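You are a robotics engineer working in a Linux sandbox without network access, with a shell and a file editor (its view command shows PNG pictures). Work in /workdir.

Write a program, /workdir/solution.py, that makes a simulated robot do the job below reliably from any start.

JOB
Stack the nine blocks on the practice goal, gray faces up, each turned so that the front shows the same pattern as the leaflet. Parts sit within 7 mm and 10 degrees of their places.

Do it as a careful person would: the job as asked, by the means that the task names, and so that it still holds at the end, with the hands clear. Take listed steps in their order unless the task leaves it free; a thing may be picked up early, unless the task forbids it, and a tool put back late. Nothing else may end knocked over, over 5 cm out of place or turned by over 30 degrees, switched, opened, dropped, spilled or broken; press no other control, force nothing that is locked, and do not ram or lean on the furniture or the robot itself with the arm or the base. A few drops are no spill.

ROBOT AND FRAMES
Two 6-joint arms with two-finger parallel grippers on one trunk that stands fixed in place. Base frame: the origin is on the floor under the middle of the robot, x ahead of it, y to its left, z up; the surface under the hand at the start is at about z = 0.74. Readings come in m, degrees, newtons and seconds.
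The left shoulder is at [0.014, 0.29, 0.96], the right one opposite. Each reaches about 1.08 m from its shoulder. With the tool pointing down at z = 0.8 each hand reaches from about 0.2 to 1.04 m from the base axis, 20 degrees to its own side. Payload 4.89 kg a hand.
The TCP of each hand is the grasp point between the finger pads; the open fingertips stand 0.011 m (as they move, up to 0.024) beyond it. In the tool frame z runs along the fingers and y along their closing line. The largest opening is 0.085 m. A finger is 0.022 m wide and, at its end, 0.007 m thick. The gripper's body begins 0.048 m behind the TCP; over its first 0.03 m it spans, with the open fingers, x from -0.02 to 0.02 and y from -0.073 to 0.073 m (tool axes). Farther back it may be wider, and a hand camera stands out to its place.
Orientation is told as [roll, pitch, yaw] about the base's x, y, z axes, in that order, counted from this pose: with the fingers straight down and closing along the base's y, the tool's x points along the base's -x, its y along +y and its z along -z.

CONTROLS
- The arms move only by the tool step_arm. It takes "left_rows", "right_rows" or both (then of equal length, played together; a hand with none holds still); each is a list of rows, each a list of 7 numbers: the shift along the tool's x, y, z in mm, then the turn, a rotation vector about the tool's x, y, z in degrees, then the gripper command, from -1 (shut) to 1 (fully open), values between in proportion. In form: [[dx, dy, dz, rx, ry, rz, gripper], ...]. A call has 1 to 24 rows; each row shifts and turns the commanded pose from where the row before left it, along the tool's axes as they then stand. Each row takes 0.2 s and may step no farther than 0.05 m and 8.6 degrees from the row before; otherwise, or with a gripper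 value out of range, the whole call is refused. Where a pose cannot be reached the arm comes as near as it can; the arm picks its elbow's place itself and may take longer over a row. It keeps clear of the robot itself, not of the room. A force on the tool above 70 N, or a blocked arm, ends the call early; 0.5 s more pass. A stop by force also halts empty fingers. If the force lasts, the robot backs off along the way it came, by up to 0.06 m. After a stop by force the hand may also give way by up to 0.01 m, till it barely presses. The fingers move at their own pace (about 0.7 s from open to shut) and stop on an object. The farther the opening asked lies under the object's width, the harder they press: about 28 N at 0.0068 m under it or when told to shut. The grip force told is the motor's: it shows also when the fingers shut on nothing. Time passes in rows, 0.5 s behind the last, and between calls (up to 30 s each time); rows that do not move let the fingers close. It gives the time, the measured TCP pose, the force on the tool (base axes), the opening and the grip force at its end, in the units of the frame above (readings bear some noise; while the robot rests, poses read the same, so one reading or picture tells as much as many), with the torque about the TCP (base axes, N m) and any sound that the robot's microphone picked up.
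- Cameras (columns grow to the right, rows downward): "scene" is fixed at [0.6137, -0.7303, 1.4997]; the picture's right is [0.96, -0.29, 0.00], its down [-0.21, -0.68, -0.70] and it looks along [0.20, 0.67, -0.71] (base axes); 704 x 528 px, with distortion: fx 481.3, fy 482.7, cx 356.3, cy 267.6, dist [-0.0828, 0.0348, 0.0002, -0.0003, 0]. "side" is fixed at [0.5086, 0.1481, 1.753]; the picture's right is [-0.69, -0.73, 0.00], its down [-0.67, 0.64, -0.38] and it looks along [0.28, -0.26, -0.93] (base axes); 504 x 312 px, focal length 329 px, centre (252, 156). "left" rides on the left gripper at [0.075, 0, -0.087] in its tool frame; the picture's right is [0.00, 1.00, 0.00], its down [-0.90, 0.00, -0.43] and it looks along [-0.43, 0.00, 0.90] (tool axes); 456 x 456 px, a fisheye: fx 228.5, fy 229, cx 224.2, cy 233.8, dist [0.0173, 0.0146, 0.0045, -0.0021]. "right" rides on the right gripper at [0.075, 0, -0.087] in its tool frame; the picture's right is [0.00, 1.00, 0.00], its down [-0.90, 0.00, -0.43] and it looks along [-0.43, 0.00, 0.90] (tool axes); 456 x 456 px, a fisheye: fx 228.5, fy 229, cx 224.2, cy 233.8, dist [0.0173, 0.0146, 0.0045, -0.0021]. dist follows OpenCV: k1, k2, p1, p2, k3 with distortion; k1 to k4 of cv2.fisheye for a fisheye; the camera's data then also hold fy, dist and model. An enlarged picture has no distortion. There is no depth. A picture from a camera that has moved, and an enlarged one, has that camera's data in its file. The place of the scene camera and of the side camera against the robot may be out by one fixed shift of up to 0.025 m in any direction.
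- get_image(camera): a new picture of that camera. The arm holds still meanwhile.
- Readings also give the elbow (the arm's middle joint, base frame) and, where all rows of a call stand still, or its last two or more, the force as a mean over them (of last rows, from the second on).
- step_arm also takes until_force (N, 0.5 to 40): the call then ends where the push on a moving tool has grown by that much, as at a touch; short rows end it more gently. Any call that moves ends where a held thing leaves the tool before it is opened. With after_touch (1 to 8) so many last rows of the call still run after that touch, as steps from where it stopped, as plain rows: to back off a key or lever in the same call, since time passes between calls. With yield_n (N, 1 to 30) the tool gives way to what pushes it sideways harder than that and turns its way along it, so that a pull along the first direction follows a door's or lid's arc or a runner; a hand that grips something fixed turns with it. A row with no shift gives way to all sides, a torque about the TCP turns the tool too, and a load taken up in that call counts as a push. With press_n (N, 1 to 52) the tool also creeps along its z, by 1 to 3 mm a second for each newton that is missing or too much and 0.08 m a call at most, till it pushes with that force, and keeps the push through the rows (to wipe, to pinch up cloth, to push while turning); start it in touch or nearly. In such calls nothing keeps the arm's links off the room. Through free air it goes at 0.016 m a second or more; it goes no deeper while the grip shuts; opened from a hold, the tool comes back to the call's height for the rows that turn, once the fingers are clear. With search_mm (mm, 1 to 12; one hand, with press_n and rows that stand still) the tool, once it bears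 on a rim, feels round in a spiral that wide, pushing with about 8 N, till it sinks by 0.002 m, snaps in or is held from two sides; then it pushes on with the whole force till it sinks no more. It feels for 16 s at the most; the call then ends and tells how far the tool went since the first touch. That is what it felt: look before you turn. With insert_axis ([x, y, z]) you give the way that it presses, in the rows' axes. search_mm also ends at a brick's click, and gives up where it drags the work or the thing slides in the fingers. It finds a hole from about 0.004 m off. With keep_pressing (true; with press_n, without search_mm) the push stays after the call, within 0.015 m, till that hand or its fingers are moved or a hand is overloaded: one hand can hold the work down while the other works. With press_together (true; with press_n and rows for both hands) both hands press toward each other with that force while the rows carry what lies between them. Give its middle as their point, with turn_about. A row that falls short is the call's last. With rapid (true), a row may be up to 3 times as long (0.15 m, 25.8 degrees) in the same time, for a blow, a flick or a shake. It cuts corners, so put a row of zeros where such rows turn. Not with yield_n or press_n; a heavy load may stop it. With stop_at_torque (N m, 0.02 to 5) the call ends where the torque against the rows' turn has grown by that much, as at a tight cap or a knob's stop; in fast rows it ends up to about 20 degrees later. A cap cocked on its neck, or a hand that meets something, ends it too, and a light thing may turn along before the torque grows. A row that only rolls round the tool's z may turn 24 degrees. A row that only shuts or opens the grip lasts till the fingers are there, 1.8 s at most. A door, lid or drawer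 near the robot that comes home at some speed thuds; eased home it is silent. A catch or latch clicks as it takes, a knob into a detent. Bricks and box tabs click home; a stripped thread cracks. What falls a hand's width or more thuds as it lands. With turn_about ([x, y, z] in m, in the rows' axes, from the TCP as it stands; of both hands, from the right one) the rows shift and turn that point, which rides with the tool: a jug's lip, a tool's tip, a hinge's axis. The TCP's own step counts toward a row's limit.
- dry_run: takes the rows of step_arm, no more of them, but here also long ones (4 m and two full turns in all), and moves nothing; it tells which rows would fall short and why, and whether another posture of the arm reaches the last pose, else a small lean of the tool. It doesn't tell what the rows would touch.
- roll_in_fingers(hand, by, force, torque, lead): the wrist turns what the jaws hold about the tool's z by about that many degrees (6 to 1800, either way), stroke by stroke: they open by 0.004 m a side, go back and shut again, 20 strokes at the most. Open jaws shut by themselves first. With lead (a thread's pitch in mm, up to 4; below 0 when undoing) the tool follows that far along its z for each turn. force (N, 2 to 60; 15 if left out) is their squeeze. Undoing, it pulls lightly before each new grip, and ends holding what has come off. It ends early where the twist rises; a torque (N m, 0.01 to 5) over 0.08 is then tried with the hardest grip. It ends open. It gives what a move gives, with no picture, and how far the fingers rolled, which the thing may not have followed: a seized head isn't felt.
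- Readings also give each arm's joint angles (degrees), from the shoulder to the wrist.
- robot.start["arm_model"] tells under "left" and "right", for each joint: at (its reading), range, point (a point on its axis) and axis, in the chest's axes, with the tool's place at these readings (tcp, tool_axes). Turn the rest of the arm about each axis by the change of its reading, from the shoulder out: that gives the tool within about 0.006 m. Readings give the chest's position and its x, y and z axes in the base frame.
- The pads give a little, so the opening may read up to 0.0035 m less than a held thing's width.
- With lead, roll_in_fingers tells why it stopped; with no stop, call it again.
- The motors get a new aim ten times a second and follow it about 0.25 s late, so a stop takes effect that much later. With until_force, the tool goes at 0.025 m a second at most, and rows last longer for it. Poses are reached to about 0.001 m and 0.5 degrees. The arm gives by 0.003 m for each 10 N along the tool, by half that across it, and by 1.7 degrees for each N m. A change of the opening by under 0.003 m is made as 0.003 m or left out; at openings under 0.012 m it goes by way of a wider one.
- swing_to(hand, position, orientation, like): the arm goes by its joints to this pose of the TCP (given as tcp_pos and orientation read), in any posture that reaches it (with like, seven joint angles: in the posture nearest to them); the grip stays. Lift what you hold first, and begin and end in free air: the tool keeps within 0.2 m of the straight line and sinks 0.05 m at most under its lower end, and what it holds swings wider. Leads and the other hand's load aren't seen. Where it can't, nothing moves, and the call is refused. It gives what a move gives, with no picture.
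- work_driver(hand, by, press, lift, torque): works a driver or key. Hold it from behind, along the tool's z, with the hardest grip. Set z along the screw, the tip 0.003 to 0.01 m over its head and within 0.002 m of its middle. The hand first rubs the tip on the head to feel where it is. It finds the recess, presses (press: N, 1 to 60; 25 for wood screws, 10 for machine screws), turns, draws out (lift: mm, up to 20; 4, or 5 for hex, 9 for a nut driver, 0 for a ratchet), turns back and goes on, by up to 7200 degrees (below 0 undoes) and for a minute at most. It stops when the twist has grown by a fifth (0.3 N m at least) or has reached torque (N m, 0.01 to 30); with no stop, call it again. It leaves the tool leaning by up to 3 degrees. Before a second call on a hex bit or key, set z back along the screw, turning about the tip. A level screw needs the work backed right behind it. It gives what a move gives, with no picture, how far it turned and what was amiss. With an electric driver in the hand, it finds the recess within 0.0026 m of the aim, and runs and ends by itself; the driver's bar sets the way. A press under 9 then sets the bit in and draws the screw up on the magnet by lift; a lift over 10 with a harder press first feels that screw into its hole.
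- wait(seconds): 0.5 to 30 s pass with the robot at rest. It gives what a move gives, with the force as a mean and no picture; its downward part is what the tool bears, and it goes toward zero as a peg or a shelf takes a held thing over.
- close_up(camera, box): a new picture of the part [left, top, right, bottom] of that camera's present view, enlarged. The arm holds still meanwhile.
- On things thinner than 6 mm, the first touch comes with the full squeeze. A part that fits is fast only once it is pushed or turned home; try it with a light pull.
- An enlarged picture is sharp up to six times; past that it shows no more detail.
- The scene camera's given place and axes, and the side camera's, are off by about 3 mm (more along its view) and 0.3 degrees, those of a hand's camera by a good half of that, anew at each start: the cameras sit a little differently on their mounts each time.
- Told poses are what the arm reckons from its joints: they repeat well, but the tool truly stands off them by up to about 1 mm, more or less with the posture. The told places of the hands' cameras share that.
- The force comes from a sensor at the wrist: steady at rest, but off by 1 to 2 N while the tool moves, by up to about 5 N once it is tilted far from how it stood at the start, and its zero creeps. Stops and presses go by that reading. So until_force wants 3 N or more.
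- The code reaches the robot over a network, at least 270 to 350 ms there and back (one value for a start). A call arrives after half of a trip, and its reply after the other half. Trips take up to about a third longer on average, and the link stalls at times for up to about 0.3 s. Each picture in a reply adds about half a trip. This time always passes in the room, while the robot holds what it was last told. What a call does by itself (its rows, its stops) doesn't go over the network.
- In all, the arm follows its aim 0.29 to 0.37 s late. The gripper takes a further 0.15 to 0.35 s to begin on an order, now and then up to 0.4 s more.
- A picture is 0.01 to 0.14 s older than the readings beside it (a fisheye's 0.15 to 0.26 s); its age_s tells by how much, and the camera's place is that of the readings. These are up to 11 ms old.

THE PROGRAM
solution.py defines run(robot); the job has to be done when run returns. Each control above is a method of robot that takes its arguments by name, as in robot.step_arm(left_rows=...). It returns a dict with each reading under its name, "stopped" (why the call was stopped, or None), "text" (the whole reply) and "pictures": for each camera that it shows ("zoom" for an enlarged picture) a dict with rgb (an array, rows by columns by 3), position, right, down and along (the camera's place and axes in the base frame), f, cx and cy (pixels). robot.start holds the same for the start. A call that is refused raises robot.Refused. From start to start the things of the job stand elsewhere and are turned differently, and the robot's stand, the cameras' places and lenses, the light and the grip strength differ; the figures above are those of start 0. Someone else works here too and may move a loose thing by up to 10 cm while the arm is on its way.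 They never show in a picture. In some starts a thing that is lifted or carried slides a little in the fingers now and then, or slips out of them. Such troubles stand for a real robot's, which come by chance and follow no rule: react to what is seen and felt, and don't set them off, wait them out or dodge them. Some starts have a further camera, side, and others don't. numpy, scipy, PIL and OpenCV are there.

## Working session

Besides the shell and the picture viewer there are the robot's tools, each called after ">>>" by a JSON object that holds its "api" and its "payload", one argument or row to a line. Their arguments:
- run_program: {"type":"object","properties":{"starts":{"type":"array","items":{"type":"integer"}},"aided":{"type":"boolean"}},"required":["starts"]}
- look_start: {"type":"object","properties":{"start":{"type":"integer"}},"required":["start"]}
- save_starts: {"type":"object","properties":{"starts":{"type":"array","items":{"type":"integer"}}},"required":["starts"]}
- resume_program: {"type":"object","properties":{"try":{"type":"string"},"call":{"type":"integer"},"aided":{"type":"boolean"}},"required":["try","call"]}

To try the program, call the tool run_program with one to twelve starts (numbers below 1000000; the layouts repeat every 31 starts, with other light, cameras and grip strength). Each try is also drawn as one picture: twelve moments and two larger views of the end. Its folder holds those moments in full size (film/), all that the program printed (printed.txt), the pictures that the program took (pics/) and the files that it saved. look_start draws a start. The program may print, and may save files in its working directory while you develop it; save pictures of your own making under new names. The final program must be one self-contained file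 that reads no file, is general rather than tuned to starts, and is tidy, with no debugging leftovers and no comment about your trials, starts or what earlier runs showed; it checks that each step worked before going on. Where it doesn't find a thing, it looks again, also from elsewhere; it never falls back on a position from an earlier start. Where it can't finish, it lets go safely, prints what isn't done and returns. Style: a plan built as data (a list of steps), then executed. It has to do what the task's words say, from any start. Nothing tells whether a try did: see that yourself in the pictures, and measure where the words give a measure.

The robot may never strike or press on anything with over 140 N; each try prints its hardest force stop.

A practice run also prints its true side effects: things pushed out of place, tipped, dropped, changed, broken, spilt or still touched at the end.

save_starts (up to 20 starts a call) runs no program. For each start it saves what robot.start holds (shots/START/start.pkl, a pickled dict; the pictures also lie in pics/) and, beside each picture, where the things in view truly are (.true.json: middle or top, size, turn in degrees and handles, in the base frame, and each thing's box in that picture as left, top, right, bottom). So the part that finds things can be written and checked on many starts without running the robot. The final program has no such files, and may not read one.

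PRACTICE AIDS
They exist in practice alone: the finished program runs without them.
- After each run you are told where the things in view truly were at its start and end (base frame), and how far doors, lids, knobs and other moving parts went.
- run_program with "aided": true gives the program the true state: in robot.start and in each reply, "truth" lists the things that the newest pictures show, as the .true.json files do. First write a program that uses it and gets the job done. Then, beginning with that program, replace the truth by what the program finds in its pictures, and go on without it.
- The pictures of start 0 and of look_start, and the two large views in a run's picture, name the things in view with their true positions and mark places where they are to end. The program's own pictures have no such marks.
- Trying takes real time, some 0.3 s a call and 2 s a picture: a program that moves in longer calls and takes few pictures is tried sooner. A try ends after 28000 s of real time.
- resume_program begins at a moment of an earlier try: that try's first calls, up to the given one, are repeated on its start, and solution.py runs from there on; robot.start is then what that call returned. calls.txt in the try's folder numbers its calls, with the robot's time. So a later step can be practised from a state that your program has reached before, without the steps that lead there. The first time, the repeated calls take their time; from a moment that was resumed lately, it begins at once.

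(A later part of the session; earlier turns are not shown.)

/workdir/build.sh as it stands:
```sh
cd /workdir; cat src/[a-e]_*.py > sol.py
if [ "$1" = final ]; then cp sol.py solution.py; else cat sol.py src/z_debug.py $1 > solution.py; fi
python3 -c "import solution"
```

```bash
cd /workdir && cat src/b_vision.py
```

```text
# ------------------------------------------------------------------ pictures

WOOD, GRAY, PINK, BLACK = range(4)
PAINT = {"black": BLACK, "pink": PINK}
PALETTE = np.array([[170.0, 134, 76], [152, 149, 136], [180, 55, 67]])      # wood, gray, pink
FAR = 2.0


class View:
    """A hand camera's picture, split into the colours of the job.

    `share` holds how surely each pixel is wood, gray, pink or black; `signal` holds a quantity for
    each that is linear in the pixel values, so that its steepest rise marks the colour's border.
    """

    def __init__(self, picture, hand, tool, opening):
        self.hand, self.tool = hand, tool
        self.told_pose = np.eye(4)
        self.told_pose[:3] = np.column_stack([picture[k] for k in ("right", "down", "along", "position")])
        self.pose = self.told_pose
        self.focal = np.array([picture["f"], picture["fy"]])
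        self.centre = np.array([picture["cx"], picture["cy"]]) - 0.5
        self.lens = np.r_[np.asarray(picture["dist"])[::-1], 1.0]
        self._split_colours(cv2.GaussianBlur(picture["rgb"].astype(np.float32), (0, 0), 0.6))
        self._mask_gripper(opening)

    def _split_colours(self, rgb):
        red, green, blue = np.moveaxis(rgb, -1, 0)
        wooden = (green > 50) & (red < 250) & (red > 1.08 * green) & (red < 1.55 * green) & (blue < 0.72 * green)
        table = np.median(rgb[wooden], axis=0) if wooden.sum() > 500 else PALETTE[0]
        mix = (rgb * PALETTE[0] / table) @ inverse(PALETTE)
        light = mix.sum(axis=-1)
        wood, gray, pink = np.moveaxis(mix, -1, 0)
        dark = np.clip((0.34 - light) / 0.12, 0, 1)[..., None]
        hues = np.clip((mix / np.maximum(light, 0.05)[..., None] - [0.2, 0.45, 0.25]) / 0.35, 0, 1)
        self.share = np.dstack([hues * (1 - dark), dark]).astype(np.float32)
        self.signal = np.dstack([light, (gray - wood - pink) / 1.5, pink, -light]).astype(np.float32)

    def _mask_gripper(self, opening):
        """Work out how far each pixel sees before it meets the gripper."""
        self.free_range = np.zeros(self.share.shape[:2], np.float32)
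        cv2.circle(self.free_range, tuple(map(int, self.centre)), int(1.12 * self.focal[0]), FAR, -1)
        ball = unit(np.array([p for p in itertools.product((-1.0, 0.0, 1.0), repeat=3) if any(p)]))
        parts = [apply(self.tool, middle + (radius + 0.0015) * ball)
                 for *middle, radius in gripper_spheres(opening) if middle[0] < 0.04]
        ranges = np.linalg.norm(parts - self.eye, axis=-1).min(axis=1)
        for index in np.argsort(-ranges):
            outline = cv2.convexHull(self.project(parts[index]).astype(np.int32))
            cv2.fillConvexPoly(self.free_range, outline, ranges[index])

    @property
    def eye(self):
        return self.pose[:3, 3]

    def project(self, points, pose=None):
        seen = local(self.pose if pose is None else pose, points)
        aside = np.linalg.norm(seen[..., :2], axis=-1, keepdims=True) + 1e-12
        angle = np.minimum(np.arctan2(aside, seen[..., 2:]), 1.6)
        return self.centre + self.focal * seen[..., :2] / aside * angle * np.polyval(self.lens, angle ** 2)

    def rays(self, pixels):
        """The directions, in the base frame, in which these pixels look."""
        aside = (pixels - self.centre) / self.focal
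        angles = np.linspace(0, 1.6, 80)
        angle = np.interp(np.linalg.norm(aside, axis=1), angles * np.polyval(self.lens, angles ** 2), angles)
        return np.column_stack([unit(aside) * np.sin(angle)[:, None], np.cos(angle)]) @ self.pose[:3, :3].T

    @staticmethod
    def read(layer, pixels):
        grid = np.float32(pixels if pixels.ndim == 3 else pixels[None])
        values = cv2.remap(layer, grid[..., 0], grid[..., 1], cv2.INTER_LINEAR)
        return values if pixels.ndim == 3 else values[0]

    def shows(self, points, boxes=()):
        shown = self.read(self.free_range, self.project(points)) > np.linalg.norm(points - self.eye, axis=-1)
        for box in boxes:
            shown &= ~box_hides(box, self.eye, points)
        return shown

    def search_across(self, points, tangents, inwards, channels, kernel, reach):
        """Look across each piece of a line for the peak of the filtered signal.

        Gives the pixels found, the directions searched in, and the heights of the peaks.
        """
        pixels = self.project(points)
        along = unit(self.project(points + 0.001 * tangents) - pixels)
        across = along[:, ::-1] * [1, -1]
        across *= np.sign(np.sum(across * (self.project(points + 0.001 * inwards) - pixels), axis=1))[:, None]
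        rim = len(kernel) // 2
        steps = 0.5 * np.arange(-int(2 * reach) - rim - 1, int(2 * reach) + rim + 2)
        rows = np.arange(len(points))
        profile = self.read(self.signal, pixels[:, None] + steps[:, None] * across[:, None])[rows, :, channels]
        response = np.lib.stride_tricks.sliding_window_view(profile, len(kernel), axis=1) @ kernel
        before, middle, after = response[:, :-2], response[:, 1:-1], response[:, 2:]
        steps = steps[rim + 1:-rim - 1]
        peaks = np.where((middle >= before) & (middle > after), np.maximum(middle, 0), 0)
        best = np.argmax(np.minimum(peaks, 0.3 + 0.3 * peaks) * (1 - 0.5 * (steps / reach) ** 2), axis=1)
        a, b, c = before[rows, best], middle[rows, best], after[rows, best]
        offsets = steps[best] + np.clip(0.25 * (c - a) / np.maximum(2 * b - a - c, 1e-6), -0.25, 0.25)
        return pixels + offsets[:, None] * across, across, peaks[rows, best]


STEP_KERNEL = np.array([-1.0, -1, -0.5, 0, 0.5, 1, 1]) / 2.5
RIDGE_KERNEL = np.array([-1.0, -1, -1, -0.5, 0, 1, 1.5, 2, 1.5, 1, 0, -0.5, -1, -1, -1]) / 7
CELL = 0.0025


def plane(z):
    """The work area at this height as a grid of points."""
    x, y = np.meshgrid(np.arange(*WORK_AREA[:2], CELL), np.arange(*WORK_AREA[2:], CELL), indexing="ij")
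    return np.dstack([x, y, np.full_like(x, z)])


def from_above(view, layer, z):
    """A layer of the picture laid out on a level plane, and where that plane is in view."""
    grid = plane(z)
    pixels = view.project(grid)
    steep = view.eye[2] - z > 0.35 * np.linalg.norm(grid - view.eye, axis=-1)
    return view.read(layer, pixels), (view.read(view.free_range, pixels) > 0.99 * FAR) & steep


def match(layer, points, weights, yaws, z, least):
    """The poses, best first, at which the weighted sum of the layer over the points peaks."""
    rim = int(np.linalg.norm(points, axis=1).max() / CELL) + 2
    best, best_yaw = np.full(layer.shape, -np.inf, np.float32), np.zeros(layer.shape)
    for yaw in yaws:
        kernel = np.zeros((2 * rim + 1, 2 * rim + 1), np.float32)
        cells = np.rint(points @ turn(z=yaw)[:2, :2].T / CELL).astype(int) + rim
        np.add.at(kernel, tuple(cells.T), weights)
        score = cv2.filter2D(np.float32(layer), -1, kernel, borderType=cv2.BORDER_CONSTANT)
        best_yaw[score > best] = yaw
        best = np.maximum(best, score)
    peaks = np.argwhere((best > least) & (best == cv2.dilate(best, np.ones((13, 13)))))
    grid = plane(z)
    return [shift(*grid[i, j]) @ turn(z=best_yaw[i, j]) for i, j in sorted(peaks, key=lambda p: -best[tuple(p)])]


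def outline_pieces(corners, count):
    """Points along a convex polygon's sides, each with its side's direction and the way inward."""
    corners = np.array(corners, float)
    for a, b in zip(corners, np.roll(corners, -1, axis=0)):
        tangent = unit(b - a)
        inward = corners.mean(axis=0) - a
        for part in np.linspace(0.14, 0.86, count):
            yield a + part * (b - a), tangent, unit(inward - tangent * (inward @ tangent))


def contrast_template(corners, depths):
    """Weights that add up to 1 on a polygon that is filled inside and empty outside."""
    pieces = list(outline_pieces(corners, 16))
    points = [p + sign * depth * inward for sign in (1, -1) for depth in depths for p, _, inward in pieces]
    return np.array(points), np.repeat([1.0, -1.0], len(points) // 2) * 2 / len(points)


# ------------------------------------------------------------------ the goal and the leaflet

def goal_lines():
    """Points on the goal's white lines, with the lines' directions and normals."""
    ends = np.array([-2, -1, 0, 1, 2]) * GOAL_PITCH + [0.0005, 0, 0, 0, -0.0005]
    pieces = [((x, y, 0), (1, 0, 0), (0, 1, 0)) for y in ends for x in np.linspace(-0.018, 0.018, 9)]
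    pieces += [((x, (square + part) * GOAL_PITCH, 0), (0, 1, 0), (1, 0, 0))
               for x in (-0.0259, 0.0259) for square in range(-2, 2) for part in np.linspace(0.16, 0.84, 7)]
    return np.moveaxis(np.array(pieces, float), 1, 0)


def find_goal(views):
    """The rough pose of the goal's top (x to its back, y along the row), or None."""
    total = weight = 0
    for view in views:
        light, shown = from_above(view, view.signal[..., WOOD].copy(), GOAL_Z)
        ground = cv2.morphologyEx(light, cv2.MORPH_OPEN, np.ones((5, 5)))
        total += np.clip((light - ground) / 0.25, 0, 1) * (ground < 0.45) * shown
        weight += shown
    lines = cv2.GaussianBlur(total / np.maximum(weight, 1), (0, 0), 0.7)
    points, _, normals = goal_lines()[..., :2]
    template = np.vstack([points, points + 0.009 * normals, points - 0.009 * normals])
    weights = np.repeat([1, -0.5, -0.5], len(points)) / len(points)
    found = match(lines, template, weights, np.arange(-60, 61, 1.5), GOAL_Z, 0.3)
    return found[0] if found else None


def fit_goal(views, goal, boxes):
    """Fit the goal's pose, and how each camera sits on its mount, to the lines in these views.

    Gives the pose, the mounts by hand, and how many points of the lines were met in each view.
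    """
    points, tangents, normals = goal_lines()
    spread = np.r_[0.02, 0.02, 5.0, np.tile([0.0015, 0.0015, 0.003, 0.2, 0.2, 0.2], len(HANDS))]

    def unpack(scaled):
        x = scaled * spread
        mounts = {hand: shift(*m[:3]) @ turn(*m[3:]) for hand, m in zip(HANDS, x[3:].reshape(-1, 6))}
        return goal @ shift(x[0], x[1]) @ turn(z=x[2]), mounts

    def misses(scaled, sightings):
        pose, mounts = unpack(scaled)
        return [np.sum((view.project(apply(pose, at), view.told_pose @ mounts[view.hand]) - pixels) * across, axis=1)
                for view, at, pixels, across in sightings]

    scaled = np.zeros(len(spread))
    for reach in (9, 5, 3):
        pose, mounts = unpack(scaled)
        sightings = []
        for view in views:
            view.pose = view.told_pose @ mounts[view.hand]
            at, axes = apply(pose, points), pose[:3, :3].T
            pixels, across, height = view.search_across(at, tangents @ axes, normals @ axes, WOOD, RIDGE_KERNEL, reach)
            good = view.shows(at, boxes) & (height > 0.1)
            sightings.append((view, points[good], pixels[good], across[good]))
        scaled = least_squares(lambda s: np.concatenate([*misses(s, sightings), s]), scaled,
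                               loss="soft_l1", f_scale=0.7).x
    return (*unpack(scaled), [int(np.sum(np.abs(miss) < 1.2)) for miss in misses(scaled, sightings)])


def find_leaflet(views):
    """A box round the leaflet, found by the edge on which it stands, or None."""
    total = weight = 0
    for view in views:
        share, shown = from_above(view, view.share, TABLE_Z)
        total += share * shown[..., None]
        weight += shown[..., None]
    share = total / np.maximum(weight, 1)
    foot = np.roll(share[..., GRAY], -4, axis=0) * np.roll(share[..., WOOD], 4, axis=0)
    width, height = LEAFLET_SIZE
    line = np.array([(x, y) for x in (-0.005, 0, 0.005) for y in np.linspace(-width / 2, width / 2, 120)])
    found = match(foot, line, np.full(len(line), 1 / len(line)), np.arange(-45, 46, 1.5), TABLE_Z, 0.2)
    face = np.array([(0, y, z) for y in np.linspace(-0.2, 0.2, 30) for z in np.linspace(0.01, 0.28, 20)])
    for pose in found:
        sheet = pose @ turn(y=LEAFLET_LEAN)
        at = apply(sheet, face)
        seen = np.vstack([view.read(view.share, view.project(at))[view.shows(at)] for view in views])
        if len(seen) > 100 and seen[:, GRAY].mean() > 0.5 and seen[:, PINK].mean() > 0.004:
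            return Box(sheet @ shift(0.02, 0, height / 2), np.array([0.02, width / 2 + 0.02, height / 2]))
    return None


# ------------------------------------------------------------------ blocks in pictures

Skin = namedtuple("Skin", "points tangents inwards normals paints")
Fit = namedtuple("Fit", "pose colour quality")
SQUARE = np.array([(1, 1), (-1, 1), (-1, -1), (1, -1)])


def block_skins(colour):
    """A block's colour borders, and spots inside its coloured and bare patches."""
    patches = []
    half = HALF - PAINT_INSET["gray"]
    for sign in (1, -1):
        corners = [(x * half, y * half, sign * (HALF - GRAY_OVERLAP)) for x, y in SQUARE]
        patches.append((np.array(corners), sign * UP, GRAY))
    leg = HALF - PAINT_INSET[colour]
    for index, side in enumerate(SIDES):
        y, z = leg * (1 if "right" in side else -1), leg * (1 if "upper" in side else -1)
        facing = turn(z=90 * index)
        for sign, paint in ((1, PAINT[colour]), (-1, WOOD)):
            corners = np.array([(HALF, sign * y, sign * z), (HALF, -y, z), (HALF, y, -z)])
            patches.append((apply(facing, corners), facing[:3, 0], paint))
    borders = [(*piece, normal, paint) for corners, normal, paint in patches if paint != WOOD
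               for piece in outline_pieces(corners, 10)]
    spots = [(0.6 * point + 0.4 * corners.mean(axis=0), tangent, inward, normal, paint)
             for corners, normal, paint in patches for point, tangent, inward in outline_pieces(corners, 4)]
    return tuple(Skin(*map(np.array, zip(*rows))) for rows in (borders, spots))


BORDERS, SPOTS = ({colour: block_skins(colour)[kind] for colour in COLOURS} for kind in (0, 1))

# How far a fit may shift and turn a block, along and about three axes.
NUDGED = np.array([0.0012, 0.0012, 0.0003, 0.1, 0.1, 1])        # base axes
RESTING = np.array([0.02, 0.02, 0.0001, 0.05, 0.05, 20])
FREE = np.array([0.005, 0.005, 0.005, 4, 4, 4])
HELD = np.array([0.0005, 0.0003, 0.0005, 0.1, 0.3, 0.1])        # tool axes
SLID = np.array([0.001, 0.0003, 0.001, 0.1, 1, 0.1])


def exposed(view, pose, skin, boxes):
    """The part of a block's skin that the view shows, in the base frame."""
    points, axes = apply(pose, skin.points), pose[:3, :3].T
    sight = view.eye - points
    facing = np.sum(unit(sight) * (skin.normals @ axes), axis=1)
    pixels_wide = facing * EDGE * view.focal[0] / np.linalg.norm(sight, axis=1)
    keep = (facing > 0.15) & (pixels_wide > 8) & view.shows(points, boxes)
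    return Skin(points[keep], *(vectors[keep] @ axes for vectors in skin[1:4]), skin.paints[keep])


def agreement(view, pose, colour, boxes):
    """For each spot of the block that is in view, how well the picture has its colour there."""
    spots = exposed(view, pose, SPOTS[colour], boxes)
    if not len(spots.points):
        return np.zeros(0)
    share = view.read(view.share, view.project(spots.points))
    shaded = (spots.paints == GRAY) & (distance(pose, view.tool) < EDGE)
    return share[np.arange(len(share)), spots.paints] + shaded * share[:, BLACK]


def pattern_votes(views, pose, boxes):
    """How well each colour (rows) and quarter turn about the gray axis (columns) fits the pictures."""
    votes = np.array([[sum(agreement(view, pose @ turn(z=90 * quarter), colour, boxes).sum() for view in views)
                       for quarter in range(4)] for colour in COLOURS])
    return votes - votes.max()


def likeliest(views, pose, boxes, bias=0):
    """The block's pose, turned to the pattern that fits the pictures best, and its colour."""
    colour, quarter = np.unravel_index(np.argmax(pattern_votes(views, pose, boxes) + bias), (len(COLOURS), 4))
    return pose @ turn(z=90 * quarter), COLOURS[colour]


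class Outline:
    """The colour borders that a picture shows within some metres (slack) of where a block has them."""

    def __init__(self, view, pose, skin, slack):
        self.view, self.skin, self.on_block = view, skin, local(pose, skin.points)
        self.per_metre = view.focal[0] / distance(pose, view.pose)
        self.reach = max(self.per_metre * slack, 2.5)
        self.pixels, self.across, self.height = view.search_across(*skin[:3], skin.paints, STEP_KERNEL, self.reach)

    def misses(self, pose):
        return np.sum((self.view.project(apply(pose, self.on_block)) - self.pixels) * self.across, axis=1)

    def weights(self, misses, part_of_reach):
        return np.clip((self.height - 0.05) / 0.2, 0, 1) / (1 + (misses / (part_of_reach * self.reach)) ** 2)

    def share_met(self, pose):
        """The share of the borders that lie as the pose has them; some may blend in with the background."""
        met = (self.height > 0.1) & (np.abs(self.misses(pose)) < max(1.2, 0.001 * self.per_metre))
        outside = self.view.project(self.skin.points) - (2 + self.reach) * self.across
        blends_in = self.view.read(self.view.share, outside)[np.arange(len(met)), self.skin.paints] > 0.5
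        return met.sum() / max(np.sum(met | ~blends_in), 0.75 * len(met))


def fit_block(views, pose, colour, boxes, freedom, axes=np.eye(4), slack=0.007):
    """Lay a block's colour borders on the pictures. The quality, 0 to 1, is that in the worst of them."""
    frame = placed(axes, pose[:3, 3])
    in_frame = inverse(frame) @ pose

    def moved(scaled):
        x = scaled * freedom
        return frame @ shift(*x[:3]) @ turn(*x[3:]) @ in_frame

    scaled = np.zeros(6)
    for narrowing in (1, 0.8, 0.5, 0.3, 0.2):
        fitted = moved(scaled)
        skins = [exposed(view, fitted, BORDERS[colour], boxes) for view in views]
        if min(len(skin.points) for skin in skins) < 12:
            return Fit(pose, colour, 0.0)
        outlines = [Outline(view, fitted, skin, slack * narrowing) for view, skin in zip(views, skins)]
        steps = [moved(scaled + step) for step in 1e-3 * np.eye(6)]
        slopes = np.hstack([[outline.misses(step) for step in steps] - outline.misses(fitted) for outline in outlines])
        slopes /= 1e-3
        for part_of_reach in (0.6, 0.3, 0.2):
            misses = [outline.misses(moved(scaled)) for outline in outlines]
            weighted = slopes * np.hstack([o.weights(miss, part_of_reach) for o, miss in zip(outlines, misses)])
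            scaled -= np.linalg.solve(weighted @ slopes.T + np.eye(6), weighted @ np.hstack(misses) + scaled)
    fitted = moved(scaled)
    spots = [agreement(view, fitted, colour, boxes) for view in views]
    return Fit(fitted, colour, min(o.share_met(fitted) * s.sum() / max(len(s), 1) for o, s in zip(outlines, spots)))


def fit_held_block(view, expected, colour, boxes):
    """The pose of a block between the fingers, where it may have slid and turned."""
    firm = fit_block([view], expected, colour, boxes, HELD, view.tool, slack=0.002)
    if firm.quality > 0.85:
        return firm.pose

    def oddness(pose):
        """A block slides downward much more readily than it turns or goes aside."""
        x, y, z = pose[:3, 3] - expected[:3, 3]
        return 0.01 * angle_between(pose, expected) + 15 * (np.hypot(x, y) + max(z, 0))

    axle = view.tool[:3, 1]
    slides = itertools.product((0, -0.006, 0.006), np.linspace(0, 0.044, 12), (0, -8, 8, -16, 16, -24, 24))
    guesses = [placed(turn(*angle * axle) @ expected, expected[:3, 3] + aside * np.cross(axle, UP) - down * UP)
               for aside, down, angle in slides]
    guesses.sort(key=lambda guess: oddness(guess) - np.sum(agreement(view, guess, colour, boxes) - 0.9) / 20)
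    fits = [fit_block([view], guess, colour, boxes, SLID, view.tool, slack=0.004) for guess in guesses[:20]]
    slid = max(fits, key=lambda fit: fit.quality - oddness(fit.pose))
    return slid.pose if slid.quality - oddness(slid.pose) > max(firm.quality + 0.15, 0.4) else firm.pose


def has_room(pose, boxes):
    """Whether a block at this pose is roughly clear of the table and the boxes."""
    return pose[2, 3] > TABLE_Z and all(box_distance(box, pose[:3, 3]) > HALF - 0.012 for box in boxes)


def is_borne(pose, boxes):
    """Whether a level block at this pose stands on the table or on one of the boxes."""
    foot = pose[:3, 3] - HALF * UP
    return foot[2] < TABLE_Z + 0.004 or any(
        abs(box.pose[2, 3] + box.half[2] - foot[2]) < 0.004 and box_distance(box, foot) < 0.012 for box in boxes)


def in_plain_view(view, fit, boxes):
    return distance(fit.pose, view.pose) < 0.55 and len(exposed(view, fit.pose, BORDERS[fit.colour], boxes).points) >= 28


def upright_blocks(view, boxes, supports):
    """Fits of the blocks, other than the boxes, that show a level gray top."""
    square = contrast_template(HALF * SQUARE, (0.003, 0.006))
    for z in RESTING_HEIGHTS:
        gray, shown = from_above(view, view.share[..., GRAY].copy(), z + HALF)
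        for guess in match(gray * shown, *square, np.arange(0, 90, 7.5), z, 0.42):
            if has_room(guess, boxes) and is_borne(guess, supports):
                rough = fit_block([view], *likeliest([view], guess, boxes), boxes, RESTING)
                yield fit_block([view], *likeliest([view], rough.pose, boxes), boxes, RESTING)


def poses_behind_triangle(view, contour, colour):
    """The poses in which a block would show its triangle as this contour, if that is one."""
    rays = view.rays(contour)
    facing = swing(UP, unit(rays.mean(axis=0)))[:3, :3]
    flat = np.float32(1000 * (rays @ facing)[:, :2] / (rays @ facing)[:, 2:])
    area, corners = cv2.minEnclosingTriangle(cv2.convexHull(flat))
    if cv2.contourArea(flat) < 0.72 * area:
        return []
    leg, corners, poses = HALF - PAINT_INSET[colour], np.float64(corners).reshape(3, 2) / 1000, []
    for (corner, *ends), sign in itertools.product(itertools.permutations(corners), (1, -1)):
        legs = (ends - corner).T / (2 * leg)
        if np.linalg.det(legs) < 0:
            _, (scale, shortened), (_, steepest) = np.linalg.svd(legs)
            y, z = (facing @ np.vstack([legs, sign * np.sqrt(scale ** 2 - shortened ** 2) * steepest])).T / scale
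            face = shift(*view.eye + facing @ np.r_[corners.mean(axis=0), 1] / scale + (y + z) * leg / 3)
            face[:3, :3] = np.column_stack([np.cross(y, z), y, z])
            poses += [face @ shift(x=-HALF) @ way for way in (turn(), turn(x=-90) @ turn(z=180))]
    return poses


def fallen_blocks(view, boxes):
    """Fits of the blocks, other than the boxes, that show a triangle, however and wherever they lie."""
    for colour in COLOURS:
        paint = cv2.resize(view.share[..., PAINT[colour]] * (view.free_range == FAR), None, fx=3, fy=3)
        for contour in cv2.findContours(np.uint8(paint > 0.4), cv2.RETR_LIST, cv2.CHAIN_APPROX_NONE)[0]:
            if 300 < cv2.contourArea(contour) < 60000:
                guesses = [pose for pose in poses_behind_triangle(view, (contour[:, 0] - 1) / 3, colour)
                           if has_room(pose, boxes)]
                guesses.sort(key=lambda guess: -np.sum(agreement(view, guess, colour, boxes) - 0.6))
                for guess in guesses[:3]:
                    rough = fit_block([view], guess, colour, boxes, FREE)
                    yield fit_block([view], rough.pose, colour, boxes, FREE)
```

```bash
cd /workdir && cat src/z_debug.py src/y_inject.py short.sh pv.py ed.py
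```

```text
# ==== development harness ====
import pickle, time, traceback
np.set_printoptions(precision=1, suppress=True, linewidth=220)
_LOG=[]; _TXT=[]; _T=[0.0]
def dbg(*a): _TXT.append(f"[{len(_LOG)-1} {_T[0]:.0f}s] "+" ".join(map(str,a)))
def fmt(p): return f"({p[0,3]*1000:.1f},{p[1,3]*1000:.1f},{p[2,3]*1000:.1f} yaw {yaw_of(p):.1f} tilt {np.degrees(np.arccos(np.clip(abs(p[2,2]),0,1))):.1f})"
class _Rec:
    def __init__(s,r): s._r=r; s.start=r.start; s.Refused=r.Refused; _LOG.append(('start',{},r.start))
    def __getattr__(s,n):
        f=getattr(s._r,n)
        def g(**k):
            if len(_LOG)>420: raise RuntimeError('too many calls')
            r=f(**k); _LOG.append((n,k,r)); _T[0]=r.get('time_s',_T[0])
            if n=='step_arm':
                h='left' if 'left_rows' in k else 'right'
                extra=[(a,b) for a,b in r.items() if a not in s.start and 'allow' not in a and 'mean' not in a and a!='truth' and not a.startswith('stopped')]
                if (r['stopped'] and k.get('until_force')!=TOUCH_FORCE-1) or extra: dbg('   ',(r['stopped'] or '').replace('the force on the tool changed by as much as was asked','touch').split('; the commanded')[0][:120],r[h+'_tcp_pos'],r[h+'_width'],r[h+'_wrist_force'],extra or '')
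            return r
        return g
def _wrap(cls,name,after):
    f=getattr(cls,name)
    def g(self,*a,**k):
        return after(self,lambda:f(self,*a,**k),*a)
    setattr(cls,name,g)
def _transfer(self,call,m):
    dbg('MOVE',m.block.colour,fmt(m.block.pose),m.arm.hand,'tool',fmt(m.block.pose@m.grasp@TOOL_DOWN)[-22:],'->',fmt(m.target),fmt(m.target@m.grasp@TOOL_DOWN)[-22:]); _STAT['moves']+=1
    r=call()
    if m.block in self.world.blocks: dbg('  result',(m.block.pose-m.target)[:3,3]*1000,round(angle_between(m.block.pose,m.target),1))
    return r
def _grasp(self,call):
    g=inverse(self.carried.grasp); n=len(_Q); r=call(); h=inverse(self.carried.grasp)
    q=[x for x,fr in _Q[n:] if fr is HELD or fr is SLID]
    if distance(g,h)>0.002 or angle_between(g,h)>2.5: _STAT['slides']+=1
    if distance(g,h)>0.002 or angle_between(g,h)>2.5 or q[0]<0.6: dbg('  grasp',h[:3,3]*1000,'change',(h-g)[:3,3]*1000,round(angle_between(g,h),1),'q',round(float(q[0]),2),round(float(max(q)),2))
    return r
def _update(self,call,view,*a):
    old=list(self.blocks); r=call()
    for b in old:
        if b not in self.blocks: dbg('  - gone',b.colour,fmt(b.pose)); _STAT['gone']+=1
    for b in self.blocks:
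        if b not in old: dbg('  + new',b.colour,fmt(b.pose),b.certain)
    return r
def _travel(self,call,arm,end,*a):
    r=call()
    if not r: dbg('  travel failed',arm.hand,fmt(arm.aim),fmt(end)); _STAT['travelfail']+=1
    return r
def _say(name):
    def f(self,call,*a):
        r=call()
        if not r: dbg('  ',name,'failed'); _STAT[name+' fail']+=1
        return r
    return f
def _init(self,call,*a): _JOB.append(self); return call()
import collections
_STAT=collections.Counter(); _JOB=[]; _Q=[]
_fit=fit_block
def fit_block(view,pose,colour,boxes,freedom,*a,**k):
    r=_fit(view,pose,colour,boxes,freedom,*a,**k); _Q.append((r.quality,freedom)); return r
_wrap(Job,'transfer',_transfer); _wrap(Job,'measure_grasp',_grasp); _wrap(World,'update',_update); _wrap(Job,'travel',_travel); _wrap(Job,'__init__',_init)
for _n in ('pick','set_down','still_there'): _wrap(Job,_n,_say(_n))
_run=run; _print=print
def print(*a):
    if not str(a[0]).startswith('Done'): _print(*a); dbg(*a)
def run(robot):
    t0=time.process_time()
    try: _run(_Rec(robot))
    except Exception: _print(traceback.format_exc())
    finally:
        j=_JOB[-1]; w=j.world
        if w.goal is not None:
            dbg('goal',fmt(w.goal),[np.r_[a.mount[:3,3]*1000] for a in j.arms],w.leaflet and fmt(w.leaflet.pose))
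            for b in w.blocks: dbg('final',b.colour,fmt(b.pose))
            _print('goal',fmt(w.goal),dict(_STAT),'cpu',round(time.process_time()-t0))
        if getattr(robot,'replay',False) is not True:
            open('dbg.txt','w').write("\n".join(_TXT)+"\n")
            pickle.dump([(n,k,{**r,'pictures':{c:{a:b for a,b in p.items() if a!='rgb'} for c,p in r['pictures'].items()}}) for n,k,r in _LOG],open('log.pkl','wb'))

_g=_Rec.__getattr__; _RNG=[]
def _inject(s,n):
    g=_g(s,n)
    if n!='step_arm': return g
    def f(**k):
        if not _RNG: _RNG.append(np.random.default_rng(int(s.start['pictures']['left']['f']*10)))
        key=[a for a in k if a.endswith('_rows')][0]; rows=k[key]; job=_JOB[-1]; rng=_RNG[0]
        if job.carried and 'until_force' not in k and len(rows)>6 and _STAT['inject']<4:
            pose=job.carried.arm.aim; near_goal=[]
            for i,r in enumerate(rows):
                pose=pose@shift(*np.array(r[:3])/1000)@turn(*r[3:6])
                if box_distance(job.world.plate,np.r_[pose[:2,3],GOAL_Z])<0.06: near_goal.append(i)
            if near_goal and rng.random()<0.15+1.5*(job.carried.target[2,3]-GOAL_Z):
                i=max(0,int(rng.choice(near_goal))-2); _STAT['inject']+=1
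                g(**{key:rows[:i]+[r[:6]+[0.65] for r in rows[i:i+3]]})
                r=g(**{key:[[0,0,0,0,0,0,-1]]}); r['stopped']='injected: the held thing left the tool'
                dbg('   INJECTED at',r[key[:-5]+'_tcp_pos'])
                return r
        return g(**k)
    return f
_Rec.__getattr__=_inject
sed -E 's/([0-9])\.[0-9]([,) ])/\1\2/g; s/ tilt 0\)/)/g; s/tool [-0-9. ]*yaw/tool/; s/\) [-0-9. ]*yaw ([-0-9]+)( tilt [0-9]+)?\)$/) \1\2/; s/  +/ /g' "$@" | cut -c1-170
from data import *
import cv2,sys
from mont import mont
ims=[]
for d,idx in eval(sys.argv[1]):
    log=load('runs/'+d)
    for i in idx:
        r=log[i][2]; im=list(r['pictures'].values())[0]['rgb'][::-1,::-1,::-1].copy()
        ims.append(cv2.putText(im,f'{d} {i}',(0,450),0,0.5,(255,255,255)))
        print(d,i,[(t['name'][:1],t['centre'],t['yaw'],t['tilt']) for t in r.get('truth',[]) if t['tilt']>1 and 'block' in t['name']])
mont(ims,3)
def sub(p,old,new):
    p='src/'+p; s=open(p).read(); assert s.count(old)==1,(s.count(old),old); open(p,'w').write(s.replace(old,new))
def between(p,a,b,new):
    p='src/'+p; s=open(p).read(); i=s.index(a); j=s.index(b,i) if b else len(s); open(p,'w').write(s[:i]+new+s[j:])
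```

```bash
cd /workdir && sh build.sh src/y_inject.py
```

```text
(no output)
```

>>> {"api": "run_program", "payload": {
  "starts": [7,12,13,14,15,16],
  "aided": true
}}

```text
start 7: the program ran to its end; ended at 1237 s after 420 calls; force stops 0; side effects: practice block on the floor; practice block was dropped, not set down; practice block was dropped, not set down; picture: runs/011_start7/film.png
truly, at the start (base frame, m): black practice block middle [0.757, 0.291, 0.765], turned 167.0 degrees; black practice block middle [0.768, -0.273, 0.765], turned 13.0 degrees; black practice block middle [0.711, -0.405, 0.765], turned -67.0 degrees; black practice block middle [0.906, 0.102, 0.765], turned -151.0 degrees; pink practice block middle [0.901, 0.207, 0.765], turned -116.0 degrees; pink practice block middle [0.754, 0.103, 0.765], turned 72.0 degrees; pink practice block middle [0.804, -0.461, 0.765], turned 128.0 degrees; pink practice block middle [0.735, 0.196, 0.765], turned -75.0 degrees; black practice block middle [0.93, -0.333, 0.765], turned -23.0 degrees
truly, at the end (base frame, m): black practice block middle [0.231, -0.285, 0.029], turned 66.0 degrees; black practice block middle [0.864, -0.074, 0.795], turned 180.0 degrees; black practice block middle [0.865, -0.022, 0.795], turned 0.0 degrees; black practice block middle [0.708, 0.008, 0.765], turned 52.0 degrees; pink practice block middle [0.901, 0.207, 0.765], turned -116.0 degrees; pink practice block middle [0.754, 0.103, 0.765], turned 72.0 degrees; pink practice block middle [0.804, -0.461, 0.765], turned 128.0 degrees; pink practice block middle [0.735, 0.196, 0.765], turned -75.0 degrees; black practice block middle [0.865, -0.127, 0.795], turned 0.0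 degrees
A black block slipped out of the right hand.
A black block slipped out of the right hand.
A black block slipped out of the left hand.
A black block slipped out of the right hand.
Traceback (most recent call last):
  File "solution.py", line 1381, in run
    try: _run(_Rec(robot))
         ~~~~^^^^^^^^^^^^^
  File "solution.py", line 1303, in run
    step.action(job, *step.arguments)
    ~~~~~~~~~~~^^^^^^^^^^^^^^^^^^^^^^
  File "solution.py", line 1256, in fill
    self.search()
    ~~~~~~~~~~~^^
  File "solution.py", line 1087, in search
    self.look(arm)
    ~~~~~~~~~^^^^^
  File "solution.py", line 1041, in look
    view = self.picture(arm)
  File "solution.py", line 1035, in picture
    picture = self.robot.get_image(camera=arm.hand)["pictures"][arm.hand]
              ~~~~~~~~~~~~~~~~~~~~^^^^^^^^^^^^^^^^^
  File "solution.py", line 1327, in g
    if len(_LOG)>420: raise RuntimeError('too many calls')
                      ^^^^^^^^^^^^^^^^^^^^^^^^^^^^^^^^^^^^
RuntimeError: too many calls

goal (864.1,-100.5,770.0 yaw 0.1 tilt 0.0) {'moves': 12, 'inject': 4, 'travelfail': 4, 'set_down fail': 4, 'still_there fail': 2, 'pick fail': 2} cpu 308

start 12: the program ran to its end; ended at 878 s after 338 calls; force stops 0; side effects: none; picture: runs/011_start12/film.png
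truly, at the start (base frame, m): black practice block middle [0.858, 0.288, 0.765], turned 105.0 degrees; black practice block middle [0.764, -0.352, 0.765], turned 78.0 degrees; black practice block middle [0.7, -0.448, 0.765], turned 81.0 degrees; black practice block middle [0.956, 0.062, 0.765], turned -178.0 degrees; pink practice block middle [0.897, 0.156, 0.765], turned -42.0 degrees; pink practice block middle [0.728, 0.083, 0.765], turned -19.0 degrees; pink practice block middle [0.863, -0.477, 0.765], turned 98.0 degrees; pink practice block middle [0.876, 0.049, 0.765], turned -103.0 degrees; black practice block middle [0.861, -0.399, 0.765], turned 5.0 degrees
truly, at the end (base frame, m): black practice block middle [0.865, -0.15, 0.948], turned 90.0 degrees; black practice block middle [0.865, -0.124, 0.795], turned 180.0 degrees; black practice block middle [0.866, -0.071, 0.795], turned 0.0 degrees; black practice block middle [0.865, -0.23, 0.795], turned 180.0 degrees; pink practice block middle [0.865, -0.123, 0.897], turned 0.0 degrees; pink practice block middle [0.865, -0.124, 0.846], turned -90.0 degrees; pink practice block middle [0.865, -0.177, 0.897], turned -180.0 degrees; pink practice block middle [0.865, -0.176, 0.846], turned 90.0 degrees; black practice block middle [0.866, -0.176, 0.795], turned 0.0 degrees
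A black block slipped out of the right hand.
A black block slipped out of the right hand.
A black block slipped out of the right hand.
A pink block slipped out of the right hand.
goal (864.7,-150.0,770.0 yaw -0.1 tilt 0.0) {'moves': 19, 'still_there fail': 2, 'pick fail': 2, 'inject': 4, 'travelfail': 4, 'set_down fail': 4, 'gone': 1} cpu 144

start 13: the program ran to its end; ended at 623 s after 253 calls; force stops 0; side effects: none; picture: runs/011_start13/film.png
truly, at the start (base frame, m): black practice block middle [0.781, 0.417, 0.765], turned -164.0 degrees; black practice block middle [0.678, -0.227, 0.765], turned 81.0 degrees; black practice block middle [0.744, -0.324, 0.765], turned 88.0 degrees; black practice block middle [0.871, 0.176, 0.765], turned 168.0 degrees; pink practice block middle [0.872, 0.253, 0.765], turned -87.0 degrees; pink practice block middle [0.714, 0.186, 0.765], turned -91.0 degrees; pink practice block middle [0.888, -0.331, 0.765], turned -158.0 degrees; pink practice block middle [0.719, 0.263, 0.765], turned 0.0 degrees; black practice block middle [0.774, -0.189, 0.765], turned -30.0 degrees
truly, at the end (base frame, m): black practice block middle [0.815, 0.0, 0.948], turned 90.0 degrees; black practice block middle [0.815, 0.028, 0.795], turned -180.0 degrees; black practice block middle [0.815, -0.079, 0.795], turned 180.0 degrees; black practice block middle [0.816, 0.08, 0.795], turned 0.0 degrees; pink practice block middle [0.815, -0.026, 0.897], turned 90.0 degrees; pink practice block middle [0.815, 0.027, 0.846], turned -180.0 degrees; pink practice block middle [0.815, 0.027, 0.897], turned 0.0 degrees; pink practice block middle [0.815, -0.026, 0.846], turned 90.0 degrees; black practice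 block middle [0.816, -0.025, 0.795], turned 0.0 degrees
A black block slipped out of the right hand.
A black block slipped out of the right hand.
A pink block slipped out of the left hand.
A pink block slipped out of the right hand.
goal (815.3,-0.5,770.0 yaw 0.1 tilt 0.0) {'moves': 15, 'still_there fail': 1, 'pick fail': 1, 'slides': 2, 'inject': 4, 'travelfail': 4, 'set_down fail': 4} cpu 69

start 14: the program ran to its end; ended at 903 s after 332 calls; force stops 0; side effects: none; picture: runs/011_start14/film.png
truly, at the start (base frame, m): black practice block middle [0.909, 0.238, 0.765], turned 8.0 degrees; black practice block middle [0.659, -0.344, 0.765], turned -14.0 degrees; black practice block middle [0.696, -0.479, 0.765], turned 54.0 degrees; black practice block middle [0.92, 0.062, 0.765], turned -148.0 degrees; pink practice block middle [0.831, 0.087, 0.765], turned -70.0 degrees; pink practice block middle [0.745, 0.074, 0.765], turned -95.0 degrees; pink practice block middle [0.945, -0.513, 0.765], turned 105.0 degrees; pink practice block middle [0.745, 0.201, 0.765], turned -126.0 degrees; black practice block middle [0.946, -0.247, 0.765], turned 26.0 degrees
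truly, at the end (base frame, m): black practice block middle [0.815, -0.229, 0.795], turned 180.0 degrees; black practice block middle [0.818, -0.177, 0.795], turned -2.0 degrees; black practice block middle [0.817, -0.124, 0.795], turned -179.0 degrees; black practice block middle [0.815, -0.15, 0.948], turned 90.0 degrees; pink practice block middle [0.815, -0.123, 0.897], turned 0.0 degrees; pink practice block middle [0.815, -0.178, 0.846], turned 90.0 degrees; pink practice block middle [0.816, -0.123, 0.846], turned -90.0 degrees; pink practice block middle [0.815, -0.175, 0.897], turned 180.0 degrees; black practice block middle [0.815, -0.071, 0.795], turned 0.0 degrees
A black block slipped out of the right hand.
A black block slipped out of the right hand.
A black block slipped out of the left hand.
A black block slipped out of the right hand.
goal (815.1,-149.8,770.0 yaw 0.1 tilt 0.0) {'moves': 17, 'inject': 4, 'travelfail': 4, 'set_down fail': 4, 'still_there fail': 1, 'pick fail': 1, 'gone': 2} cpu 142

start 15: the simulator could not run this start; take another

start 16: the program ran to its end; ended at 733 s after 294 calls; force stops 0; side effects: none; picture: runs/011_start16/film.png
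truly, at the start (base frame, m): black practice block middle [0.879, 0.439, 0.765], turned 98.0 degrees; black practice block middle [0.638, -0.196, 0.765], turned 0.0 degrees; black practice block middle [0.725, -0.343, 0.765], turned 95.0 degrees; black practice block middle [0.884, 0.232, 0.765], turned -28.0 degrees; pink practice block middle [0.851, 0.365, 0.765], turned -85.0 degrees; pink practice block middle [0.683, 0.184, 0.765], turned -97.0 degrees; pink practice block middle [0.904, -0.33, 0.765], turned -45.0 degrees; pink practice block middle [0.796, 0.224, 0.765], turned -61.0 degrees; black practice block middle [0.775, -0.241, 0.765], turned -152.0 degrees
truly, at the end (base frame, m): black practice block middle [0.815, -0.078, 0.795], turned -180.0 degrees; black practice block middle [0.816, -0.026, 0.795], turned 0.0 degrees; black practice block middle [0.816, 0.0, 0.948], turned 90.0 degrees; black practice block middle [0.815, 0.079, 0.795], turned 0.0 degrees; pink practice block middle [0.816, -0.026, 0.897], turned -180.0 degrees; pink practice block middle [0.815, 0.026, 0.846], turned -90.0 degrees; pink practice block middle [0.815, -0.026, 0.846], turned 90.0 degrees; pink practice block middle [0.815, 0.026, 0.897], turned 0.0 degrees; black practice block middle [0.815, 0.026, 0.795], turned -180.0 degrees
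A black block slipped out of the right hand.
A black block slipped out of the right hand.
A black block slipped out of the right hand.
A black block slipped out of the right hand.
A black block slipped out of the right hand.
goal (814.8,-0.4,770.0 yaw 0.1 tilt 0.0) {'moves': 18, 'slides': 2, 'inject': 4, 'travelfail': 4, 'set_down fail': 5, 'still_there fail': 1, 'pick fail': 1} cpu 91
```

```bash
cd /workdir && sh short.sh runs/011_start7/dbg.txt; echo; sh short.sh runs/011_start14/dbg.txt
```

```text
[14 40s] + new pink (752,101,765 yaw 71) True
[14 40s] + new black (904,101,765 yaw -150) True
[14 40s] + new pink (898,206,765 yaw -116) True
[14 40s] + new pink (733,194,765 yaw -75) True
[14 40s] + new black (768,-272,765 yaw 13) True
[14 40s] + new black (928,-331,765 yaw -22) True
[14 40s] + new black (711,-404,765 yaw -67) True
[19 67s] + new black (754,289,765 yaw 167) True
[28 94s] + new pink (803,-460,765 yaw 128) True
[28 94s] MOVE black (767,-273,765 yaw 13) right tool -76) -> (864,-74,795 yaw -179) 90
[44 130s] result [-0 0. -0. ] 0.2
[44 130s] MOVE black (929,-331,765 yaw -22) right tool 67) -> (864,-126,795 yaw 0) 90
[59 159s] result [ 0 -0 -0. ] 0.1
[59 159s] MOVE black (711,-403,765 yaw -66) right tool 23) -> (864,-21,795 yaw 0) 90
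[74 193s] result [ 0 -0 -0. ] 0.6
[74 193s] MOVE black (755,288,765 yaw 167) left tool 77) -> (730,-20,765 yaw 90) 0
[90 231s] result [-0 -0 -0. ] 0.3
[90 231s] MOVE black (729,-20,765 yaw 90) right tool 0) -> (864,-179,795 yaw -179) 90
[98 254s] [0.7854, -0.0914, 0.8551] 0.0708 [0, 0, 0.0] [('heard', 'thud')]
[99 256s] INJECTED at [0.7852, -0.0911, 0.8552]
[99 256s] travel failed right (785,-91,855 yaw -142) (863,-193,865 yaw -89)
[99 256s] set_down failed
[99 256s] A black block slipped out of the right hand.
[104 266s] + new black (762,-62,765 yaw 113) True
[104 266s] MOVE black (762,-62,765 yaw 113) right tool 23) -> (864,-179,795 yaw -179) 90
[106 273s] still_there failed
[106 273s] pick failed
[108 280s] + new black (735,-3,765 yaw 113) True
[108 280s] MOVE black (735,-3,765 yaw 113) right tool 23) -> (864,-179,795 yaw -179) 90
[115 302s] [0.8185, -0.1254, 0.9152] 0.0708 [0, 0, 0.3] [('heard', 'thud, thud')]
[116 303s] INJECTED at [0.8186, -0.1255, 0.9152]
[116 303s] travel failed right (818,-125,915 yaw -113) (863,-191,864 yaw -89)
[116 303s] set_down failed
[116 303s] A black block slipped out of the right hand.
[160 436s] MOVE black (905,101,765 yaw -151) left tool 29) -> (730,-20,765 yaw 135) -45
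[169 468s] INJECTED at [0.8258, 0.047, 0.9139]
[169 468s] travel failed left (825,47,913 yaw 176) (731,-19,834 yaw 135)
[169 468s] set_down failed
[169 468s] A black block slipped out of the left hand.
[176 482s] + new black (821,185,765 yaw -177 tilt 90) True
[223 629s] MOVE black (820,185,765 yaw -177 tilt 90) left tool 2) -> (630,80,765 yaw 135 tilt 90) -45
[239 668s] result [-0 0 -0. ] 0.6
[274 776s] MOVE black (629,80,765 yaw 135 tilt 90) right tool 45 tilt 45) -> (670,-60,765 yaw 90) 0 tilt 45
[278 790s] still_there failed
[280 793s] + new black (629,80,765 yaw -88 tilt 90) True
[280 793s] pick failed
[321 925s] MOVE black (630,80,765 yaw -64 tilt 90) left tool -133 tilt 45) -> (730,-20,765 yaw 180) 0 tilt 45
[338 970s] result [-0 -0 0. ] 180.0
[386 1129s] MOVE black (729,-19,765 yaw -90) right tool 0) -> (864,-179,795 yaw -179) -89
[393 1151s] [0.797, -0.1055, 0.9145] 0.0708 [0, 0, 0.9] [('heard', 'thud')]
[394 1153s] INJECTED at [0.7969, -0.1054, 0.9145]
[394 1153s] travel failed right (796,-105,914 yaw 135) (863,-192,864 yaw 89)
[394 1153s] set_down failed
[394 1153s] A black block slipped out of the right hand.
[404 1179s] + new black (707,6,765 yaw -127 tilt 90) True
[420 1237s] goal (864,-100,770 yaw 0) [array([ 0, 1, -3.4]), array([-1, 0, -4.5])] (1097,227,863 yaw -15 tilt 27)
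[420 1237s] final pink (754,101,765 yaw 72)
[420 1237s] final pink (899,206,765 yaw -116)
[420 1237s] final pink (734,195,765 yaw -74)
[420 1237s] final pink (803,-459,765 yaw 128)
[420 1237s] final black (862,-74,795 yaw 179)
[420 1237s] final black (864,-126,795 yaw -0)
[420 1237s] final black (864,-22,795 yaw 0)
[420 1237s] final black (706,6,765 yaw -127 tilt 90)

[14 41s] + new black (919,62,765 yaw -148) True
[14 41s] + new pink (830,87,765 yaw -69) True
[14 41s] + new pink (744,74,765 yaw -94) True
[14 41s] + new black (946,-246,765 yaw 26) True
[14 41s] + new black (660,-343,765 yaw -13) True
[14 41s] + new black (696,-479,765 yaw 54) True
[18 63s] + new pink (946,-512,765 yaw 105) True
[20 69s] + new pink (744,201,765 yaw -125) True
[23 77s] + new black (908,237,765 yaw 8) True
[23 77s] MOVE black (696,-479,765 yaw 54) right tool -35) -> (815,-123,795 yaw -179) 90
[39 116s] result [ 0 -0. 0. ] 0.6
[39 116s] MOVE black (659,-343,765 yaw -13) right tool 76) -> (815,-176,795 yaw 0) 90
[54 146s] result [ 0 0 -0. ] 0.4
[54 146s] MOVE black (946,-246,765 yaw 26) right tool -63) -> (814,-70,795 yaw 0) -89
[69 180s] result [ 0 0 -0. ] 0.0
[69 180s] MOVE black (908,237,765 yaw 8) left tool 8) -> (650,80,765 yaw -45) -45
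[85 218s] result [-0 0 -0. ] 0.2
[85 218s] MOVE black (649,80,765 yaw -44) right tool 45) -> (815,-229,795 yaw -179) -89
[94 244s] INJECTED at [0.7202, -0.0547, 0.8551]
[94 244s] travel failed right (720,-54,855 yaw 168) (815,-242,865 yaw 90)
[94 244s] set_down failed
[94 244s] A black block slipped out of the right hand.
[99 253s] + new black (711,-46,765 yaw -91) True
[99 253s] MOVE black (711,-46,765 yaw -91) right tool -1) -> (815,-229,795 yaw -179) -89
[107 275s] INJECTED at [0.781, -0.177, 0.9146]
[107 275s] travel failed right (781,-177,914 yaw 119) (815,-242,864 yaw 90)
[107 275s] set_down failed
[107 275s] A black block slipped out of the right hand.
[121 312s] + new black (589,-125,765 yaw -26 tilt 90) True
[121 312s] MOVE black (920,62,765 yaw -147) left tool 32 tilt 15) -> (690,-60,765 yaw 135) -45 tilt 15
[129 340s] [0.7919, -0.0054, 0.9142] 0.0699 [1, -0, -0.5] [('heard', 'thud')]
[130 342s] INJECTED at [0.7921, -0.0053, 0.9141]
[130 342s] travel failed left (792,-5,914 yaw 170 tilt 12) (689,-59,835 yaw 135 tilt 15)
[130 342s] set_down failed
[130 342s] A black block slipped out of the left hand.
[135 351s] + new black (790,18,765 yaw -172) True
[135 351s] MOVE black (790,18,765 yaw -172) right tool 97) -> (815,-229,795 yaw -179) 90
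[138 365s] still_there failed
[138 365s] pick failed
[141 377s] + new black (789,17,767 yaw -173 tilt 4) True
[141 377s] MOVE black (789,17,767 yaw -173 tilt 4) right tool -83 tilt 4) -> (815,-229,795 yaw -179) -89
[148 404s] [0.7992, -0.0693, 0.9163] 0.0699 [-0, -0, 0.0] [('heard', 'thud')]
[149 407s] INJECTED at [0.7994, -0.069, 0.916]
[149 407s] travel failed right (799,-69,916 yaw 94 tilt 3) (815,-242,864 yaw 90)
[149 407s] set_down failed
[149 407s] A black block slipped out of the right hand.
[196 556s] + new black (780,14,765 yaw 1 tilt 90) True
[196 556s] MOVE black (589,-124,765 yaw -27 tilt 90) left tool -117 tilt 45) -> (690,-60,765 yaw 90) -0 tilt 45
[214 603s] result [0 0 0. ] 0.0
[214 603s] MOVE black (690,-59,765 yaw 90) right tool 0) -> (815,-229,795 yaw -179) 90
[230 647s] result [-0 0 -0. ] 0.2
[230 647s] MOVE pink (946,-512,765 yaw 105) right tool -74) -> (815,-123,846 yaw -89) 90
[246 688s] result [ 0 0 -0. ] 0.1
[246 688s] MOVE pink (739,83,765 yaw -91) right tool 88) -> (815,-176,846 yaw 90) -89
[262 725s] - gone black (780,14,765 yaw 5 tilt 90)
[262 725s] result [ 0 -0 -0. ] 0.6
[265 736s] + new black (787,8,771 yaw 140 tilt 70) True
[265 736s] MOVE pink (831,109,765 yaw -84) right tool 5 tilt 15) -> (815,-123,897 yaw 0) 90 tilt 15
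[268 749s] - gone black (787,8,771 yaw 140 tilt 70)
[268 749s] + new black (781,14,766 yaw 3 tilt 89) True
[282 782s] result [ 0 -0 -0. ] 0.5
[282 782s] MOVE pink (745,200,765 yaw -125) right tool 144 tilt 30) -> (815,-176,897 yaw -179) 90 tilt 30
[298 817s] result [-0 2 0. ] 0.5
[298 817s] MOVE black (781,14,766 yaw 3 tilt 89) left tool 80 tilt 44) -> (690,20,765 yaw -0) -0 tilt 45
[313 856s] result [-0. -0 0. ] 180.0
[313 856s] MOVE black (690,19,765 yaw 90) right tool -0) -> (815,-149,947 yaw 90) 0
[329 894s] result [-0 0 -0. ] 0.4
[332 902s] goal (815,-149,770 yaw 0) [array([-1, -0, -1.3]), array([ 1, -0, 2.3])] (1114,85,863 yaw 9 tilt 27)
[332 902s] final black (816,-123,795 yaw -178)
[332 902s] final black (817,-176,795 yaw -1)
[332 902s] final black (814,-69,795 yaw -0)
[332 902s] final black (815,-228,795 yaw 179)
[332 902s] final pink (816,-123,846 yaw -89)
[332 902s] final pink (818,-177,846 yaw 90)
[332 902s] final pink (815,-123,897 yaw 0)
[332 902s] final pink (814,-173,897 yaw -179)
[332 902s] final black (814,-149,947 yaw 90)
```

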